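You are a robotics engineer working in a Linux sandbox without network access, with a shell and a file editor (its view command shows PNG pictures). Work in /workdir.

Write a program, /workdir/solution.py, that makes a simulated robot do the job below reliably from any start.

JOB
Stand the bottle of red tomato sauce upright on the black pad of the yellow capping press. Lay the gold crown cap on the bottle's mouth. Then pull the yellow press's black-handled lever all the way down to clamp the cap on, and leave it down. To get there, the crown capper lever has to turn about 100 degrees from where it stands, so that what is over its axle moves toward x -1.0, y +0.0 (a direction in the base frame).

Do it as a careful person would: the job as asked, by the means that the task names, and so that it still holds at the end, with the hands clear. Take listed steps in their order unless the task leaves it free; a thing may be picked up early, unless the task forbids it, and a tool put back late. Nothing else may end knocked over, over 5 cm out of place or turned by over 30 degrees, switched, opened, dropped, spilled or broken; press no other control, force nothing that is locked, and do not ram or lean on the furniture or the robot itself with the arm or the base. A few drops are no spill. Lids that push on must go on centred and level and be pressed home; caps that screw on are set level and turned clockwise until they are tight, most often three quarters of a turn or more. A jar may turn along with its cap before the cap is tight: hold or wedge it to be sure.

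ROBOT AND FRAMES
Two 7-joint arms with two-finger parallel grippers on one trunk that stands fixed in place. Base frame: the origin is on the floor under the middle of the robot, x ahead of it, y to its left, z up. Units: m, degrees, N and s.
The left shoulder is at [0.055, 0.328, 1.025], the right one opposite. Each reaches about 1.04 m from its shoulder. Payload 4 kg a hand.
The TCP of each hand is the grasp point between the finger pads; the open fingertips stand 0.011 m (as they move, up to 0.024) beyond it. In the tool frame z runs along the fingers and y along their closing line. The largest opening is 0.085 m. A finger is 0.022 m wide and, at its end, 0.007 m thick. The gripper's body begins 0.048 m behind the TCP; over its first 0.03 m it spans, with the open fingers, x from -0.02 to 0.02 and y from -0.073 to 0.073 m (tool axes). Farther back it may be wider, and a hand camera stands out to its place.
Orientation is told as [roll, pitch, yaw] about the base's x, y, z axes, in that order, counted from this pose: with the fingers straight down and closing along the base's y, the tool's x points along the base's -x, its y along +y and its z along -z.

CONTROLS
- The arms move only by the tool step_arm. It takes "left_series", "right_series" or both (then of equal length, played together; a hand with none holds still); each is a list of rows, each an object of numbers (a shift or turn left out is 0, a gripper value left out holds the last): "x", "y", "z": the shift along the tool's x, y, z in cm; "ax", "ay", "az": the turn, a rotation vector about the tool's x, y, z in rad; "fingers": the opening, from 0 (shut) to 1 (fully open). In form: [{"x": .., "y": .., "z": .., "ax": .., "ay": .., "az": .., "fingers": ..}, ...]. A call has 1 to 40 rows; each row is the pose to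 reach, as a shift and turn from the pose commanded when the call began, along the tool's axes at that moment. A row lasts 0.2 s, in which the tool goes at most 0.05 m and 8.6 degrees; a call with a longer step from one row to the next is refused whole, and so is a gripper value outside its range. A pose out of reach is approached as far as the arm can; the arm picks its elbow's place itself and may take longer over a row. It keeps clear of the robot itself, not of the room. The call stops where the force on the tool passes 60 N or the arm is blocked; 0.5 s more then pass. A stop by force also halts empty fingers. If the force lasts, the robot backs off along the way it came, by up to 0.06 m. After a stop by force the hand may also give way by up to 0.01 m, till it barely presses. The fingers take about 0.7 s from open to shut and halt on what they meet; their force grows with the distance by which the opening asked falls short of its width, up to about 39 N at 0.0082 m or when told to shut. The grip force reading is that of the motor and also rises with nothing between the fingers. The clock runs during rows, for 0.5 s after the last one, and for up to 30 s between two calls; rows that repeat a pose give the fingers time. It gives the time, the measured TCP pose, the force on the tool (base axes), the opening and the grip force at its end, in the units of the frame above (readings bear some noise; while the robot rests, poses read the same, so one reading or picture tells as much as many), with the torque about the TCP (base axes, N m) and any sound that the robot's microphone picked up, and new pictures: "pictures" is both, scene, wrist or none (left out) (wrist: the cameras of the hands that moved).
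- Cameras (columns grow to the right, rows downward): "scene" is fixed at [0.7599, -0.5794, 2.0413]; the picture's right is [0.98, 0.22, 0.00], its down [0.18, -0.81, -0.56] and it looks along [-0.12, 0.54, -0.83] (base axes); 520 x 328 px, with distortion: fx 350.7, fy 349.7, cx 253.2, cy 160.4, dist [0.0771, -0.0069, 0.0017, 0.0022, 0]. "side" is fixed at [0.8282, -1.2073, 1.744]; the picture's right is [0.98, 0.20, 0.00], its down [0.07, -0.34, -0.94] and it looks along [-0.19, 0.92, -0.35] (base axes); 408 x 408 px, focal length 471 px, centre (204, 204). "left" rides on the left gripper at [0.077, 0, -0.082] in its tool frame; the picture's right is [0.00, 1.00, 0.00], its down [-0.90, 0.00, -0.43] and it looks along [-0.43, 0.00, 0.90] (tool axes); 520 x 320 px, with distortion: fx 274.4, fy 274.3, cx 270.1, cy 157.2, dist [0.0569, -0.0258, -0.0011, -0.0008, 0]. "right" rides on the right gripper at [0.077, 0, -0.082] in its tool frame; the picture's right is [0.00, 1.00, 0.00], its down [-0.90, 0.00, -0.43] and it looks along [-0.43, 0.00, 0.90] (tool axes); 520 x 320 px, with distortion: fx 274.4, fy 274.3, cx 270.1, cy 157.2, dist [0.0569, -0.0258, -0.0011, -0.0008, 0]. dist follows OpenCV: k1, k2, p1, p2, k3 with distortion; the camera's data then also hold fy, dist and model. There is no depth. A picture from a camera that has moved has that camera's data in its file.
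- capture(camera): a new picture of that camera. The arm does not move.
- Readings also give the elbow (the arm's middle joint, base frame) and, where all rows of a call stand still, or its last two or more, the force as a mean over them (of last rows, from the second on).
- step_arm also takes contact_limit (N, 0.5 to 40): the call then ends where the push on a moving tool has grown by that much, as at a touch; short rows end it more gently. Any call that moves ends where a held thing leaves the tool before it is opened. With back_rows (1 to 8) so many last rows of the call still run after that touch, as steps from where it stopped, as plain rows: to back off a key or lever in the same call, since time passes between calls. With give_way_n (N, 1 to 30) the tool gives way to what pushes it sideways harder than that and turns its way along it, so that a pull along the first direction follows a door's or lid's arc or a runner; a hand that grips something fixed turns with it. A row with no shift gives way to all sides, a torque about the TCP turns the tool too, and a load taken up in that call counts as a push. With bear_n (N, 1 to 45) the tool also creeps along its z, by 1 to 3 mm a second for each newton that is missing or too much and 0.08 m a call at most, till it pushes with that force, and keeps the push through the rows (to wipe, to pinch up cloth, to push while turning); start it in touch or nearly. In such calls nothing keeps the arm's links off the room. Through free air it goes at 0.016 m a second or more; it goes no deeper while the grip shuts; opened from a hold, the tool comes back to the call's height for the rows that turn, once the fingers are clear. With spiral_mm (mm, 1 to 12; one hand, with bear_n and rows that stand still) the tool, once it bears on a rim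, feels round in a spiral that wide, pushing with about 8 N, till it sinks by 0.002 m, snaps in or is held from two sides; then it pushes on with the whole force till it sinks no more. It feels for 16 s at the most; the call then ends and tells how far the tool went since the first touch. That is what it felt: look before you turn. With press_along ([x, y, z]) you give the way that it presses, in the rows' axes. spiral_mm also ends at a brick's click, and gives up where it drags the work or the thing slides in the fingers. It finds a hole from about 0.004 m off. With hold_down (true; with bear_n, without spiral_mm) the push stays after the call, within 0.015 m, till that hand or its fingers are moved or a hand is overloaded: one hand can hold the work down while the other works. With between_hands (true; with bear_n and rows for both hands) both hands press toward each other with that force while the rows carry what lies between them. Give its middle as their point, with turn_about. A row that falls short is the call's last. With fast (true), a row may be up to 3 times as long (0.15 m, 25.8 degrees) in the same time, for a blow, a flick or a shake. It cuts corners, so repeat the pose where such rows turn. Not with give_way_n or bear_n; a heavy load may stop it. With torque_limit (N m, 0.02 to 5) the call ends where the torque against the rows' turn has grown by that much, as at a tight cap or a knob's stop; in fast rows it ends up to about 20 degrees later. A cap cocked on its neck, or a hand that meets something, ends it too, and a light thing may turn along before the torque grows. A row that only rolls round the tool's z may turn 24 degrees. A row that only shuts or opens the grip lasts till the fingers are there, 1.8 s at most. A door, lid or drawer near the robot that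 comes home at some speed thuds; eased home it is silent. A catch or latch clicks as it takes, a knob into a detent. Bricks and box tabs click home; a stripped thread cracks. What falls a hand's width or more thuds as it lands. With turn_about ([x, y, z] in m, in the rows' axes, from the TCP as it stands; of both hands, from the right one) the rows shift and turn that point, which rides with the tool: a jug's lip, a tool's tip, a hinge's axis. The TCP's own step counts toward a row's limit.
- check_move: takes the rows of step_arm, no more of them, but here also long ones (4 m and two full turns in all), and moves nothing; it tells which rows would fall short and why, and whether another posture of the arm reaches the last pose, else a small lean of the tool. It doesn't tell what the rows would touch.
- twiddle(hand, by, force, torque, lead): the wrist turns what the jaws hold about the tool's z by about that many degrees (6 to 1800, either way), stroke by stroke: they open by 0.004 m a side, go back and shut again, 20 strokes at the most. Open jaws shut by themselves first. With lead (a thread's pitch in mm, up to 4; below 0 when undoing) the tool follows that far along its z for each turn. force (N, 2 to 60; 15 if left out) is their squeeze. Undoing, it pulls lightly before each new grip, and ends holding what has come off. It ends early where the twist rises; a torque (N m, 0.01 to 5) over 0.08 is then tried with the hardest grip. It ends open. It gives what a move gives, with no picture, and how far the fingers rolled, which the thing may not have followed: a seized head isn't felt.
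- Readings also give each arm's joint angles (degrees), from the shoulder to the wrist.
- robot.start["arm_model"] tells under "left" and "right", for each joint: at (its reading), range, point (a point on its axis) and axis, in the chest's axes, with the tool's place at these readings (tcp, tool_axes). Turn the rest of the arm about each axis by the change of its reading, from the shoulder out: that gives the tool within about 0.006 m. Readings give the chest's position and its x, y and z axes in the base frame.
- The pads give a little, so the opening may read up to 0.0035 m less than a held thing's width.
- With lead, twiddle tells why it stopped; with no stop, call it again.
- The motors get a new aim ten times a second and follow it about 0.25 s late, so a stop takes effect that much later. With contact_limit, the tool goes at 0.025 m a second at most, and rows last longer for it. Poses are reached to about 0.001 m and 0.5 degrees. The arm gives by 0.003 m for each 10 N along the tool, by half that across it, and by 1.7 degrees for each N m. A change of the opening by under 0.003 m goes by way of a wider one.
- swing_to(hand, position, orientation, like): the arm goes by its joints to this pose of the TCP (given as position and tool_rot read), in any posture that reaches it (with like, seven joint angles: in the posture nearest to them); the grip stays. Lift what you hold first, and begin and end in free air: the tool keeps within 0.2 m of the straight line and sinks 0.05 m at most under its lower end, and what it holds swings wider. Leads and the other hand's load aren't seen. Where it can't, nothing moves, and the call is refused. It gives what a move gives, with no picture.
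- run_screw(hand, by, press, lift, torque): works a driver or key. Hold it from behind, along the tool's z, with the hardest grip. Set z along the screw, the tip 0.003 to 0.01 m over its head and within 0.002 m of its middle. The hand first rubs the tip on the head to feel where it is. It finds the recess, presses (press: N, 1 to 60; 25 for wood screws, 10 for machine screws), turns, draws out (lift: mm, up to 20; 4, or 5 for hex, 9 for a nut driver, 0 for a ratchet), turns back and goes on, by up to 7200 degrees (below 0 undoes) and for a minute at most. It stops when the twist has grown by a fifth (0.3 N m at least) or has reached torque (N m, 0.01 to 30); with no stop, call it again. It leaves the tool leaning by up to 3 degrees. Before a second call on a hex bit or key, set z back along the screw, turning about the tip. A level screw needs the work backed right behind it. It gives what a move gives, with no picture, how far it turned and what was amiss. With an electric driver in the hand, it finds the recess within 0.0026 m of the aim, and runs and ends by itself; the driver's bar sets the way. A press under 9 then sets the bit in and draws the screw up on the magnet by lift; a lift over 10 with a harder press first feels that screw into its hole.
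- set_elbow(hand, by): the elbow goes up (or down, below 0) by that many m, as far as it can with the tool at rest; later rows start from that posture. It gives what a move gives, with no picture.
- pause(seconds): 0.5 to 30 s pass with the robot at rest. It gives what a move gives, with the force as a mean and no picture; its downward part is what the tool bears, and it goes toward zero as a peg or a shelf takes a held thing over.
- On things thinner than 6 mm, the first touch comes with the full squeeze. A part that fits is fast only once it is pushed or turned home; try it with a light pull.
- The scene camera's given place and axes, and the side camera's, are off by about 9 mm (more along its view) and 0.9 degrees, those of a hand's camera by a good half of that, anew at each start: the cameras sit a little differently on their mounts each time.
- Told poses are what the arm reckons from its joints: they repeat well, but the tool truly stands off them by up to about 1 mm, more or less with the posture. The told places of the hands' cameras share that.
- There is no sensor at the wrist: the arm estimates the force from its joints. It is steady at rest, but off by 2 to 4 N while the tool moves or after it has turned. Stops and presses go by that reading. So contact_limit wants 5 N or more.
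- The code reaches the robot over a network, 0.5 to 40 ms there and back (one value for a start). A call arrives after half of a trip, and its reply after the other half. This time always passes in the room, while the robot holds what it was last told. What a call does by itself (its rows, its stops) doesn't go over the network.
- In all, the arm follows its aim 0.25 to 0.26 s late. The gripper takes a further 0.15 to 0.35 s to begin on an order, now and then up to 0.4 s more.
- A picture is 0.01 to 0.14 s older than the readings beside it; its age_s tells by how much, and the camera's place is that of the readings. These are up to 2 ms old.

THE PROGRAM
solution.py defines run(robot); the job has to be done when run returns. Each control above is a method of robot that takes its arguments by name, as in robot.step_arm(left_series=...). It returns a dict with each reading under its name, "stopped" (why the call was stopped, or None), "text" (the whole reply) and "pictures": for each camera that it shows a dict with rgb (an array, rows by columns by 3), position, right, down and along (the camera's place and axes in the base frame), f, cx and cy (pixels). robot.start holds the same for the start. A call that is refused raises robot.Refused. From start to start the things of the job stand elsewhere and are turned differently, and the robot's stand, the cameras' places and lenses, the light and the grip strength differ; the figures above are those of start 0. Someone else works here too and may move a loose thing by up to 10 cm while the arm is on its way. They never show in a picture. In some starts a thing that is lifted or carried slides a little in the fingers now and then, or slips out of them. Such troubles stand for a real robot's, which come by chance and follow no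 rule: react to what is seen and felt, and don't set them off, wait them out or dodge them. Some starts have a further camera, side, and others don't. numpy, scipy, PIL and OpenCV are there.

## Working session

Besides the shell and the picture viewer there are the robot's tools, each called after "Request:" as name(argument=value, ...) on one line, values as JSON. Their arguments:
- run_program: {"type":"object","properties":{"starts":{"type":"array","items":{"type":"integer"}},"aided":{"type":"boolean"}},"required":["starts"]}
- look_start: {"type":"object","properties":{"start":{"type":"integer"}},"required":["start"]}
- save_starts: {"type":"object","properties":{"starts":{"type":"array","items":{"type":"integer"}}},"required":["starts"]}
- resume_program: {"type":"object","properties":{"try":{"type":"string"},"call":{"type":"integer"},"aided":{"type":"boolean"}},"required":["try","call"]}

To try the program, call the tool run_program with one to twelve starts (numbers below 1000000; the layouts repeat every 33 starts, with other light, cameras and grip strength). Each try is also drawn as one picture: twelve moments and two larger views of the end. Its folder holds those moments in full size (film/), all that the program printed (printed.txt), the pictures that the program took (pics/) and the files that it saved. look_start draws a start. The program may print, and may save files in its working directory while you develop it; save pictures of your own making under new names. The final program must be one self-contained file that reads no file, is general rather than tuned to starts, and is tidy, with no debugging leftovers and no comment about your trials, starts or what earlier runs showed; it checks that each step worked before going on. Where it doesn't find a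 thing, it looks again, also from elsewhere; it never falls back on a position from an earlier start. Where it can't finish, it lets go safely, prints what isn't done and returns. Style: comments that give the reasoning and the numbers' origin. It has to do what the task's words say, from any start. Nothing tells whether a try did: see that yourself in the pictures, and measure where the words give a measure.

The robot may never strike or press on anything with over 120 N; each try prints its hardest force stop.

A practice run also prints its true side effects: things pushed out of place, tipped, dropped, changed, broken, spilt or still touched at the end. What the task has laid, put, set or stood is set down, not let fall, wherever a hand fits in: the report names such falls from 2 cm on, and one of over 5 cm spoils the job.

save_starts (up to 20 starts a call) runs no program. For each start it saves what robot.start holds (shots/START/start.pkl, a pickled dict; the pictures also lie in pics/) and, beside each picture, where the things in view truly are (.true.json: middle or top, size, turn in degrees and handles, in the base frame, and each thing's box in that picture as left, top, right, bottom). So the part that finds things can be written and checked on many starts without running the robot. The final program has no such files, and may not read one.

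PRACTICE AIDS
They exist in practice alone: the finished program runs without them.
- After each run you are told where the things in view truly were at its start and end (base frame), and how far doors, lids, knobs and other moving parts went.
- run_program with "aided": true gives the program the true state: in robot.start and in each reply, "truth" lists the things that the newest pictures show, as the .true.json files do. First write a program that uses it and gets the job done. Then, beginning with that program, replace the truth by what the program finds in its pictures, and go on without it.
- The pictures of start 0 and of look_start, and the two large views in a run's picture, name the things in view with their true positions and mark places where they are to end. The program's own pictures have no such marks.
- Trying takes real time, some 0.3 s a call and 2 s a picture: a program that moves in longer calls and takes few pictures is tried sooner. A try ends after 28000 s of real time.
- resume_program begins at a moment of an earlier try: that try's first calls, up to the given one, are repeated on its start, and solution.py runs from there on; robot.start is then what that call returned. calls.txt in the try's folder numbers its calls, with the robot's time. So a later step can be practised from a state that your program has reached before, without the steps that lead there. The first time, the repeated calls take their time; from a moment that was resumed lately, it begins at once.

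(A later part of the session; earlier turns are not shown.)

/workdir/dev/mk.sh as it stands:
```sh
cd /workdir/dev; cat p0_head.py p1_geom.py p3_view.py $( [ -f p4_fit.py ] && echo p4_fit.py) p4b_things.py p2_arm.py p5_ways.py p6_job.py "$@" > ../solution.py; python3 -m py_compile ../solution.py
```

```bash
cd /workdir/dev; cat p6_job.py
```

```text
# ------------------------------------------------------------------ the job
class Job:
    def __init__(self, robot):
        self.robot = robot
        self.arms = [Arm(robot, name, self) for name in ("left", "right")]
        self.arms[0].other, self.arms[1].other = self.arms[::-1]
        self.working = None       # the one arm that is away from its resting posture
        self.bench = None
        self.doubt = 0.05         # how far off the bench may be: so much by a fixed camera
        self.apparent = {}        # the bench as each fixed camera sees it
        self.press_views = []     # pictures of the bench from the hands' calibration
        self.wine = wine_blocks(WINE_CORNER)
        self.bottle = None        # middle of its foot in the bench frame, while that is known
        self.cap = None           # the same for the cap
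        self.flipped = False      # whether the cap lies upside down
        self.lost_at = None       # where the thing that is missing was last
        self.lever = 0.0          # degrees pulled
        self.done = 0             # how many of the three steps
        self.random = np.random.default_rng(0)

    # ---- getting an arm to the work
    def room(self, bottle=True, lever=True):
        blocks = BASE_PLATES + BOLTS + FURNITURE + self.wine + lever * lever_blocks(self.lever)
        blocks = grown(blocks, self.doubt)
        if bottle:
            blocks += ANY_BOTTLE if self.bottle is None else bottle_blocks(self.bottle)
        return blocks

    def rank(self, ways, blocks, opening, arms, gap):
        """(score, arm, way's index, first posture), best first, for the ways on which
        the hand stays `gap` clear of the blocks and which an arm can follow."""
        ranking, gaps = [], {}
        for arm in arms:
            bonus = {}
            for i, (liking, stations) in enumerate(ways):
                if arm.reaches(stations):
                    if i not in gaps:
                        gaps[i] = arm.hand_gap(stations, blocks, opening)
                    if gaps[i] > gap:
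                        bonus[i] = (liking + 50 * min(gaps[i] - gap - 0.012, 0)
                                    - 12 * (self.done == 0) * arm.strain(stations))
            order = sorted(bonus, key=bonus.get, reverse=True)
            found = []
            for first in range(0, len(order), 60):
                batch = order[first:first + 60]
                legs = [list(zip(ways[i][1], ways[i][1][1:])) for i in batch]
                counts = np.max([[steps_between(a, b, 0.06, 12.0) for a, b in leg] for leg in legs], 0)
                tracks = [ways[i][1][:1] + [pose for (a, b), count in zip(leg, counts)
                                            for pose in between(a, b, count)]
                          for i, leg in zip(batch, legs)]
                chosen = arm.choose(tracks, BENCH_TOP + blocks, [bonus[i] for i in batch], 14)
                found += [(score + 0.4 * (arm is self.working), arm, batch[k], q) for score, k, q in chosen]
                if len(found) >= 40:
                    break
            ranking += found
        return sorted(ranking, key=lambda entry: -entry[0])

    def swing(self, arm, posture):
        """Through open air, if possible wide of the bottle, which may have been moved."""
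        if self.working not in (None, arm) and not self.park():
            return False
        self.working = arm
        if self.bottle is None:
            self.rise(arm)
            return arm.swing(posture, BENCH_TOP + self.room(bottle=False), ANY_BOTTLE)
        return any(arm.swing(posture, BENCH_TOP + self.room(), bottle_blocks(self.bottle, spare))
                   for spare in ((0.0,) if self.done else (0.1, 0.0)))

    def rise(self, arm):
        """With the bottle out of sight, a low hand first goes back the way it points, and up."""
        p, R = arm.aim
        if arm.hand_clearance(p, R, ANY_BOTTLE, arm.opening) > 0:
            return
        blocks = self.room(bottle=False)
        for back in (0.1, 0.03, 0.2):
            behind = p - back * level(heading(R[:, 2]))
            stations = [arm.aim, (behind, R), (np.r_[behind[:2], BENCH_Z + 0.34], R)]
            if (arm.hand_gap(stations, blocks, arm.opening) > 0
                    and arm.follow(arm.q[None], [through(stations, 0.05, 10)], blocks)[1][0] > 0):
                arm.go(*stations[1:])
                return

    def park(self):
        if self.working and self.swing(self.working, self.working.home):
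            self.working = None
        return self.working is None

    def begin(self, ways, blocks, opening, arms, gap):
        """Bring an arm to the first station of the best way: (arm, way's index), or None."""
        ranking = self.rank(ways, blocks, opening, arms, gap)
        for _, arm, index, posture in ranking[:1] + ranking[1::max(1, len(ranking) // 6)]:
            if opening < arm.opening - 0.002:       # the station is clear only for a hand so narrow
                arm.grip(opening)
            if self.swing(arm, posture) and arm.go(ways[index][1][0], opening=opening):
                return arm, index
        return None

    def begin_work(self, ways_for, blocks, opening, gap):
        """As begin, with the arm's camera calibrated first.  `ways_for` lists the ways on a
        given bench.  Gives (arm, way's index, its stations), or None."""
        ranking = self.rank(ways_for(self.bench), blocks, opening, self.arms, gap)
        for arm in dict.fromkeys(entry[1] for entry in ranking):
            if self.calibrate(arm):
                self.bench = arm.bench
                ways = ways_for(self.bench)
                begun = self.begin(ways, blocks, opening, [arm], gap)
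                if begun:
                    return arm, begun[1], ways[begun[1]][1]
        return None

    # ---- the press
    def find_press(self):
        """A fixed camera tells roughly where the press is; a hand's camera then measures it."""
        pictures = self.robot.start["pictures"]
        seen = {name: spot_press(View(pictures[name])) for name in ("scene", "side") if name in pictures}
        self.apparent = {name: Bench(*pose) for name, (match, pose) in seen.items() if match > PRESS_SURE}
        sightings, spare_arms = list(seen.values()), list(self.arms)
        while not any(match > PRESS_SURE for match, _ in sightings):
            if not spare_arms:
                raise GiveUp("the yellow press is not to be seen")
            sightings += [spot_press(view) for view in self.look_around(spare_arms.pop())]
        self.bench = Bench(*max(sightings, key=lambda sighting: sighting[0])[1])
        arms = sorted(self.arms, key=lambda arm: np.linalg.norm(arm.shoulder - self.bench.origin))
        if not any(self.calibrate(arm) for arm in arms):
            raise GiveUp("no hand gets a good look at the press")

    @staticmethod
    def look_around(arm):
        """Pictures ahead and to either side from over the hand's resting place, which is
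        all the room that is known to be free."""
        home, views = arm.aim, []
        for azimuth in (-60, 0, 60):
            arm.go((home[0] + 0.08 * UP, leaning(azimuth, 15)), contact_limit=15)
            views.append(arm.look())
        arm.go(home)
        return views

    def calibrate(self, arm):
        """Look at the press in four well different orientations of the hand, which gives
        both the bench and the way that this hand's camera sits on its mount.  The arm's own
        error of some 0.3 degrees counts with the distance, so the hand looks once more from
        near when the bottle is found and it may go low."""
        near = self.bottle is not None and self.done < 2
        if arm.exact or (arm.bench and not near):
            return True
        target = np.array([0.0, 0.08, 0.03])       # between the pads of press and corker
        blocks = self.room() + (bottle_blocks(self.bottle, 0.03) if near and not self.done else [])
        used, wanted = [], len(arm.sightings) + 4
        for _ in range(7):
            if self.press_views:
                ways = view_ways(self.bench, target, range(-60, 61, 20), (32, 45, 58),
                                 (0.25, 0.31, 0.38, 0.46) if near else (0.44, 0.52), (0, 90, 180, 270))
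            else:
                ways = view_ways(self.bench, target, range(-45, 61, 15), (38, 48), (0.56, 0.62))
            ways = [(min([angle_between(R, S) for S in used] + [80]) / 50
                     - 3 * np.linalg.norm(p - self.bench.origin), [(p, R)]) for _, [(p, R)] in ways]
            if not self.begin(ways, blocks, MAX_OPENING, [arm], 0.03):
                break
            used.append(arm.pose[1])
            view = arm.look()
            match, pose = polish_press(view, self.bench.pose_xy)
            if match < 0.7 and not self.press_views:
                match, pose = spot_press(view)
            edges = press_edges(view, Bench(*pose))
            if edges is None:
                continue
            arm.sightings.append((view, edges))
            self.press_views.append(view)
            if self.doubt:
                self.bench = fit_press(arm.sightings, Bench(*pose))[0]
                self.doubt = 0.012 if len(self.press_views) < 2 else 0.0
                blocks = self.room()
            if len(arm.sightings) == wanted:
                break
        if len(arm.sightings) < 2:
            return False
        fingers = finger_edges([view for view, _ in arm.sightings], fit_press(arm.sightings, self.bench)[1])
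        arm.bench, arm.mount, arm.offsets = fit_press(arm.sightings, self.bench, fingers)
        self.bench, arm.exact = arm.bench, near
        self.wine = wine_blocks(spot_wine(self.press_views, self.bench))
        return True

    # ---- finding the loose things
    def search(self, name, spots, see, height, distance):
        """Look from near at one likely place after the other: where the thing was last, where
        the pictures at hand seem to show it, then all along the bench; then all once more, from
        other sides.  `spots` lists (match, place) in a picture, `see` says if a look found it."""
        last = [] if self.lost_at is None else [self.lost_at]
        for _ in range(2):
            views = [(View(self.robot.capture(camera=camera)["pictures"][camera]), bench)
                     for camera, bench in self.apparent.items()]
            if not last:
                views += [(view, self.bench) for view in self.press_views[:4]]
            leads = [lead for view, bench in views for lead in spots(view, bench) if lead[0] > 0.3]
            votes = [sum(match ** 2 for match, other in leads if np.linalg.norm(other - place) < 0.02)
                     for _, place in leads]
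            targets = last + [leads[i][1] for i in np.argsort(votes)[::-1][:10]]
            targets += list(lattice((-0.08, 0.18), (0.13, -0.17, 0.4, -0.45), 0.0))
            targets.append(np.array([-0.1, -0.7, 0.0]))       # before the scales
            looked = []
            for target in targets:
                if all(np.linalg.norm(target - old) > 0.05 for old in looked):
                    looked.append(target)
                    view = self.look_at(target + height * UP, distance)
                    if view and see(view, target):
                        self.lost_at = None
                        return
            self.park()
        raise GiveUp(f"the {name} is not to be found on the bench")

    def look_at(self, target, distance, slants=(25, 40, 55, 70)):
        """A hand's picture of that place with nothing in between, from a side drawn by lot."""
        blocks = BASE_PLATES + FURNITURE + self.wine
        blocks += bottle_blocks(self.bottle - 0.004 * UP) if self.done else []
        sights = [(azimuth, slant, far, roll) for azimuth in range(-90, 91, 15) for slant in slants
                  for far in (distance, 1.25 * distance) for roll in (0, 180)
                  if in_sight(target - far * leaning(azimuth, slant)[:, 2], target[None], blocks)[0]]
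        likings = [0.5 * self.random.random() - abs(slant - 45) / 60 - 2 * far - roll / 900
                   for _, slant, far, roll in sights]
        begun = self.begin_work(lambda bench: [(liking, [bench.pose(*viewing(target, *sight))])
                                               for liking, sight in zip(likings, sights)],
                                self.room(), MAX_OPENING, 0.02)
        return begun and begun[0].look()

    def search_bottle(self):
        def see(view, _):
            match, foot = spot_bottle(view, self.bench)
            self.bottle = foot if match > BOTTLE_SURE else None
            return self.bottle is not None

        self.search("bottle", lambda view, bench: [spot_bottle(view, bench)], see, 0.08, 0.45)

    def measure_bottle(self, view, near):
        self.bottle = find_bottle(view, self.bench, near)
        self.lost_at = near if self.bottle is None else None
        return self.bottle

    def cap_spots(self, view, bench):
        return cap_spots(view, bench, FURNITURE + bottle_blocks(self.bottle))

    def search_cap(self):
        if self.lost_at is not None and np.linalg.norm((self.lost_at - self.bottle)[:2]) < BOTTLE_R:
            self.lost_at = self.mouth()
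        self.search("cap", self.cap_spots, lambda view, near: self.measure_cap(view, near) is not None,
                    CAP_H, 0.24)

    def measure_cap(self, view, near):
        """Find the cap in a view from near: about there, or wherever else it lies."""
        def best_of(places):
            fits = [(*fit_cap(view, self.bench, place, flipped), flipped)
                    for place in places for flipped in (False, True)]
            # A disc is the easier fit: from above, an upright cap can favour it by 0.17.
            fits = [(match - 0.21 * flipped, place, flipped) for match, place, flipped in fits
                    if np.linalg.norm(place - eye) < 0.36 and block_distance(place[None], BOLTS)[0] > 0.009]
            return max(fits, key=lambda fit: fit[0], default=(0.0, None, False))

        eye = self.bench.to_bench(view.position)
        match, place, flipped = best_of([near])
        if match < CAP_SURE:
            # Seen at under 20 degrees, a corner of the yellow plate passes for a cap.
            match, place, flipped = best_of([place for _, place in self.cap_spots(view, self.bench)
                                             if unit(eye - place)[2] > np.sin(np.radians(20))])
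        if match < CAP_SURE:
            self.cap, self.lost_at = None, near
        else:
            # What the cap lies on gives its height better than the picture does.
            self.cap = standing(place) if place[2] < 0.1 else np.r_[place[:2], self.mouth()[2]]
            self.flipped, self.lost_at = flipped, None
        return self.cap

    def approach(self, arm, stations, place, measure, blocks):
        """Close in on a thing from the first station to the last, and measure it anew at each
        before that, for it may be moved meanwhile.  Gives how far it is from `place` (base
< truncated lines 276-292 >
... one that is up to
        0.005 m off, so later tries settle for less than the first."""
        measured = False
        for attempt in range(8):
            if self.bottle is None:
                self.search_bottle()
            elif measured and np.linalg.norm(self.bottle - ON_PAD) < 0.0022 + 0.0003 * attempt:
                return
            place, blocks = self.bottle, self.room(bottle=False)
            begun = self.begin_work(lambda bench: bottle_ways(bench, place), blocks, MAX_OPENING, 0.004)
            if begun:
                arm, _, stations = begun
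                shift = self.approach(arm, stations[:3], place, self.measure_bottle, blocks)
                if shift is not None:
                    self.carry_bottle(arm, stations, shift)
            else:
                # In a tight place the way may hang on millimetres, which only a low view gives.
                view = not measured and self.look_at(place + 0.08 * UP, 0.27, slants=(76, 88))
                if not view:
                    raise GiveUp("no arm finds a clear way to the bottle")
                self.measure_bottle(view, place)
            measured = True
        raise GiveUp("the bottle won't stand on the middle of the pad")

    def carry_bottle(self, arm, stations, shift):
        """Grip the bottle, bring it over the pad and set it down; or set it down on the way
        if it can't be kept in the hand.  Then step back and measure where it stands."""
        lifted, gate, raised, over, down, _ = stations[3:]
        unloaded = arm.rest_force()[2]
        arm.grip(0.0)
        slid = 0.0
        arrived = self.holds_bottle(arm)
        # The way is made in short legs.  The full bottle weighs about 7 N; if the hand doesn't
        # bear that after one, the bottle has slid down in the fingers: lift it anew from there.
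        for p, R in through([(lifted[0] + shift - 0.001 * UP, lifted[1]), gate, raised, over], 0.03, 12.0):
            if not arrived:
                break
            arrived = arm.go((p + slid * UP, R), step=0.012, degrees=4.0) and self.holds_bottle(arm)
            if arrived and unloaded - arm.rest_force()[2] < 2.5:
                self.set_down(arm, p[2] - down[0][2] + slid + PAD_TOP + 0.005)
                ground = self.under(arm.pose, BOTTLE_GRIP)[2]
                slid = max(arm.pose[0][2] - (down[0][2] - PAD_TOP + ground), 0.0)
                arrived = (self.holds_bottle(arm) and slid < 0.05
                           and arm.go((p + slid * UP, R), step=0.012))
        if self.holds_bottle(arm):
            self.set_down(arm, arm.pose[0][2] - down[0][2] + (0.004 if arrived else 0.015))
        arm.grip(MAX_OPENING)
        foot = self.under(arm.pose, BOTTLE_GRIP)
        arm.go((arm.aim[0] - 0.12 * level(heading(arm.aim[1][:, 2])) + 0.02 * UP, arm.aim[1]), step=0.02)
        self.measure_bottle(arm.look(), foot)

    def under(self, pose, tool_point):
        """The place on the bench or a base plate under that point of the tool."""
        return standing(self.bench.to_bench(pose[0] + pose[1] @ tool_point))

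    @staticmethod
    def holds_bottle(arm):
        return 0.052 < arm.width < 0.067

    @staticmethod
    def set_down(arm, most):
        """Lower what is held till it touches.  The force reading wanders while the arm
        moves, so a touch counts only if a second try ends at the same height."""
        lowest, last = arm.aim[0][2] - most, None
        for _ in range(5):
            if arm.shift((lowest - arm.aim[0][2]) * UP, step=0.004, contact_limit=6):
                return
            if last is not None and last - arm.pose[0][2] < 0.0015:
                return
            last = arm.pose[0][2]

    # ---- step 2: the cap
    def mouth(self):
        """Where the cap belongs.  The bottle was put on the pad's middle about as exactly as
        it was measured there, so the best guess lies halfway; that also suits the bell."""
        return (self.bottle + ON_PAD) / 2 + BOTTLE_H * UP

    def cap_room(self):
        """The cap may touch the mouth, so the bottle counts a little lower than it is."""
        return self.room(bottle=False) + bottle_blocks(self.bottle - 0.008 * UP)

    def cap_is_on(self, within):
        return self.cap is not None and not self.flipped and np.linalg.norm(self.cap - self.mouth()) < within

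    def lay_cap(self):
        """Till the cap is seen on the mouth (True), or the bottle is no longer on the pad."""
        barred = 0
        for attempt in range(12):
            if self.bottle is None:
                return False
            if self.cap is None:
                self.search_cap()
            # The bell centres a cap from 0.005 m off and jams on one 0.008 m off.
            if self.cap_is_on(min(0.0036 + 0.0004 * attempt, 0.006)):
                return True
            if self.cap[2] > PAD_TOP:
                self.right_cap()
            elif not (self.fetch_cap() or self.slide_cap()):
                self.cap, barred = None, barred + 1       # it may have been mistaken
                if barred == 3:
                    raise GiveUp("no arm finds a clear way for the cap")
        raise GiveUp("the cap won't lie on the middle of the bottle's mouth")

    def fetch_cap(self):
        """Take the cap and put it on, or turn it if it lies upside down.  False if there is no way."""
        place, mouth, blocks, turning = self.cap, self.mouth(), self.cap_room(), self.flipped
        begun = self.begin_work(lambda bench: cap_turning_ways(bench, place) if turning
                                else cap_ways(bench, place, mouth), blocks, CAP_OPENING, 0.002)
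        if not begun:
            return False
        arm, _, stations = begun
        shift = self.approach(arm, stations[:3], place, self.watch_cap, blocks)
        if shift is None:
            return True
        if self.flipped != turning:
            arm.go(stations[1], stations[0])
            return True
        stations = [(p + shift, R) for p, R in stations[:4]] + stations[4:]
        arm.grip(CAP_PINCH)
        if self.carry_cap(arm, stations[3:-2]):
            if turning:
                self.turn_cap_over(arm, *stations[-2:])
            else:
                self.raise_cap(arm, stations)
        return True

    def watch_cap(self, view, near):
        """As measure_cap, but a cap that is hidden behind a base plate stays as it was seen."""
        if shows_cap(self.bench.to_bench(view.position), near):
            return self.measure_cap(view, near)
        return near

    def carry_cap(self, arm, stations):
        """False, with the open hand lifted off, if the cap is missed or lost on the way."""
        if self.holds_cap(arm) and all(arm.go(pose, step=0.012, degrees=4.0) and self.holds_cap(arm)
                                       for pose in stations):
            return True
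        self.cap, self.lost_at = None, self.under(arm.pose, CAP_GRIP)
        if self.holds_cap(arm):
            self.set_down(arm, arm.pose[0][2] - BENCH_Z)
        arm.grip(CAP_OPENING)
        arm.shift(0.02 * UP)
        return False

    @staticmethod
    def holds_cap(arm):
        return CAP_PINCH + 0.0015 < arm.width < 0.036

    def raise_cap(self, arm, stations):
        """Rise beside the bottle and put the cap on.  Low looks on the way up show whether the
        bottle still stands where it was put; if not, the cap goes back to its place."""
        beside, risen, over = stations[-3:]
        for rise in (0.06, 0.09):
            if not self.carry_cap(arm, [(beside[0] + rise * UP, beside[1])]):
                return
            seen = find_bottle(arm.look(), self.bench, self.bottle)
            if seen is not None and np.linalg.norm(seen - self.bottle) < 0.005:
                if self.carry_cap(arm, [risen, over]):
                    self.put_cap_on(arm, over, risen)
                return
        if self.carry_cap(arm, stations[5:1:-1]):
            arm.grip(CAP_OPENING)
            arm.go(stations[1], stations[0])
        self.bottle, self.lost_at = None, self.bottle

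    def put_cap_on(self, arm, over, away):
        """Lower the cap onto the mouth, let go, back out just over it and look."""
        arm.shift(-0.0077 * UP, step=0.002)
        arm.grip(CAP_OPENING)
        # From 0.04 m farther off the cap shows clear of the fingers.  So flat a view errs by up
        # to 0.005 m along its line, so all but a plain result is looked at again from above.
        arm.go(over, (over[0] + 0.04 * unit(away[0] - over[0]), over[1]), step=0.008)
        self.measure_cap(arm.look(), self.mouth())
        arm.go(away, step=0.02)
        if not self.cap_is_on(0.003):
            self.cap, self.lost_at = None, self.mouth()

    def right_cap(self):
        """Lift a cap that lies off the mouth's middle and put it on anew."""
        place, mouth = self.cap, self.mouth()
        self.cap, self.lost_at = None, mouth
        begun = not self.flipped and self.begin_work(
            lambda bench: cap_righting_ways(bench, place, mouth), self.cap_room(), CAP_OPENING, 0.002)
        if begun:
            arm, _, (away, above, grip, over) = begun
            arm.go(above, grip, step=0.008)
            arm.grip(CAP_PINCH)
            if self.carry_cap(arm, [above, over]):
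                self.put_cap_on(arm, over, away)

    def turn_cap_over(self, arm, lowered, away):
        if self.carry_cap(arm, [lowered]):
            arm.grip(CAP_OPENING)
            arm.go(away)
            self.cap, self.lost_at = None, self.under(lowered, CAP_GRIP)

    def slide_cap(self):
        """Slide the cap to where there is more room.  False if there is no way to do that."""
        def fits(pose):
            return any(arm.reaches([pose]) and arm.hand_gap([pose], blocks, 0.0) > 0.001 for arm in self.arms)

        place, blocks = self.cap, self.room() + BENCH_TOP
        begun = place[2] <= PAD_TOP and self.begin_work(
            lambda bench: cap_sliding_ways(bench, place, self.room(), fits), blocks, 0.0, 0.001)
        if not begun:
            return False
        arm, _, (look, on, end, away) = begun
        if self.approach(arm, [look, on], place, self.watch_cap, blocks) is None:
            return True
        # Under 8 N the rubber holds the cap better than the wood does.
        arm.play([arm.aim] * 5 + through([arm.aim, end], 0.006, 4.0), bear_n=8,
                 press_along=(-UP @ on[1]).tolist())
        arm.told_aim = arm.told_pose
        arm.go(away, opening=0.0)
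        self.cap, self.lost_at = None, self.under(end, lowest_tip(end[1]))
        return True

    # ---- step 3: the lever
    def pull_lever(self):
        """Bring the lever over by its handle, through the part of its way that takes no force."""
        choices = [(azimuth, tilts, side) for azimuth in (0, -60, -40, 40, 60, 80)
                   for tilts in ((80, 64), (90, 78), (100, 80), (90, 90), (110, 94)) for side in (1, -1)]
        for _ in range(4):
            begun = self.begin_work(
                lambda bench: [(0.3 * (choice[0] == 0), Pull(bench, *choice).stations(self.lever))
                               for choice in choices], self.room(lever=False), HANDLE_OPENING, 0.004)
            if not begun:
                raise GiveUp("no arm finds a clear way to the lever")
            arm, pull = begun[0], Pull(self.bench, *choices[begun[1]])
            held = arm.go(pull.pose(self.lever), step=0.02)
            # The handle twists between the pads as it comes over; a fresh grip halfway eases that.
            while held and self.lever < LEVER_PULLED:
                arm.grip(0.0)
                angles = np.linspace(self.lever, min(self.lever + 45, LEVER_PULLED), 19)
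                held = abs(arm.width - 2 * HANDLE_R) < 0.008
                if held:
                    arc = [pull.pose(angle) for angle in angles]
                    held = arm.play(arc[1:])
                    reached = arm.aim[0] if held else arm.pose[0]
                    self.lever = angles[np.argmin([np.linalg.norm(p - reached) for p, _ in arc])]
                arm.grip(0.045)
            arm.grip(HANDLE_OPENING)
            arm.go(pull.pose(self.lever, 0.08), step=0.02)
            if self.lever > LEVER_PULLED - 10:
                return
        raise GiveUp("the lever won't come over")

    def press_lever(self):
        """Press the lever down to its stop, which the hand feels."""
        choices = [(azimuth, tilt, roll) for azimuth in (0, -20, 20, -40, 40)
                   for tilt in (25, 40, 55) for roll in (0, 180)]
        for force in (32, 40):
            begun = self.begin_work(
                lambda bench: [(-abs(choice[0]) / 150, Push(bench, *choice).stations(self.lever))
                               for choice in choices], self.room(lever=False), 0.0, 0.004)
            if not begun:
                raise GiveUp("no arm finds a clear way to press the lever home")
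            arm, push = begun[0], Push(self.bench, *choices[begun[1]])
            arm.grip(0.0)
            arm.go(*[push.pose(angle) for angle in np.linspace(self.lever - 10, 95, 4)],
                   step=0.005, contact_limit=15)
            # The arm yields by up to 0.001 m a newton this way, so the aim runs on 0.06 m past
            # the stop.  It is one call, for the limit counts from the call's beginning.
            arm.play([push.pose(angle) for angle in np.linspace(push.angle(arm.aim), LEVER_DOWN + 14, 40)],
                     contact_limit=force)
            met, angle = arm.stopped, push.angle(arm.pose)
            if met:
                self.lever = min(angle, LEVER_DOWN)
            arm.go(*[push.pose(self.lever - back) for back in (7, 14)], step=0.015)
            if met and abs(angle - LEVER_DOWN) < 3:
                return
        raise GiveUp("the lever doesn't go all the way down")

    # ---- all of it
    def run(self):
        self.find_press()
        for _ in range(3):
            self.done = 0
            self.stand_bottle()
            self.done = 1
            if self.lay_cap():
                break
        else:
            raise GiveUp("the bottle doesn't stay on the pad")
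        self.done = 2
        self.pull_lever()
        self.press_lever()
        self.done = 3

    def let_go(self):
        """Set down whatever is still held, and take the arm out of the way."""
        arm = self.working
        if arm and arm.width > arm.opening + 0.0015:
            if self.done < 2:
                self.set_down(arm, arm.pose[0][2] - BENCH_Z)
            arm.grip(MAX_OPENING)
            arm.shift(-0.08 * arm.aim[1][:, 2])
        self.park()


def run(robot):
    job = Job(robot)
    try:
        job.run()
    except Exception as trouble:       # whatever it is, the hand must still let go safely
        steps = ["stand the bottle on the pad", "lay the cap on its mouth", "pull the lever down"]
        print(f"Not done: {'; '.join(steps[job.done:])} ({trouble}).")
    job.let_go()
```

```bash
cd /workdir/dev; sh mk.sh; mkdir -p old/v11; cp p*.py old/v11/; cp ../solution.py old/clean_v11.py; wc -l ../solution.py; grep -n "truth\|open(\|pickle\|imwrite" ../solution.py; tail -12 ../solution.py
```

```text
1890 ../solution.py
            arm.shift(-0.08 * arm.aim[1][:, 2])
        self.park()


def run(robot):
    job = Job(robot)
    try:
        job.run()
    except Exception as trouble:       # whatever it is, the hand must still let go safely
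        steps = ["stand the bottle on the pad", "lay the cap on its mouth", "pull the lever down"]
        print(f"Not done: {'; '.join(steps[job.done:])} ({trouble}).")
    job.let_go()
```

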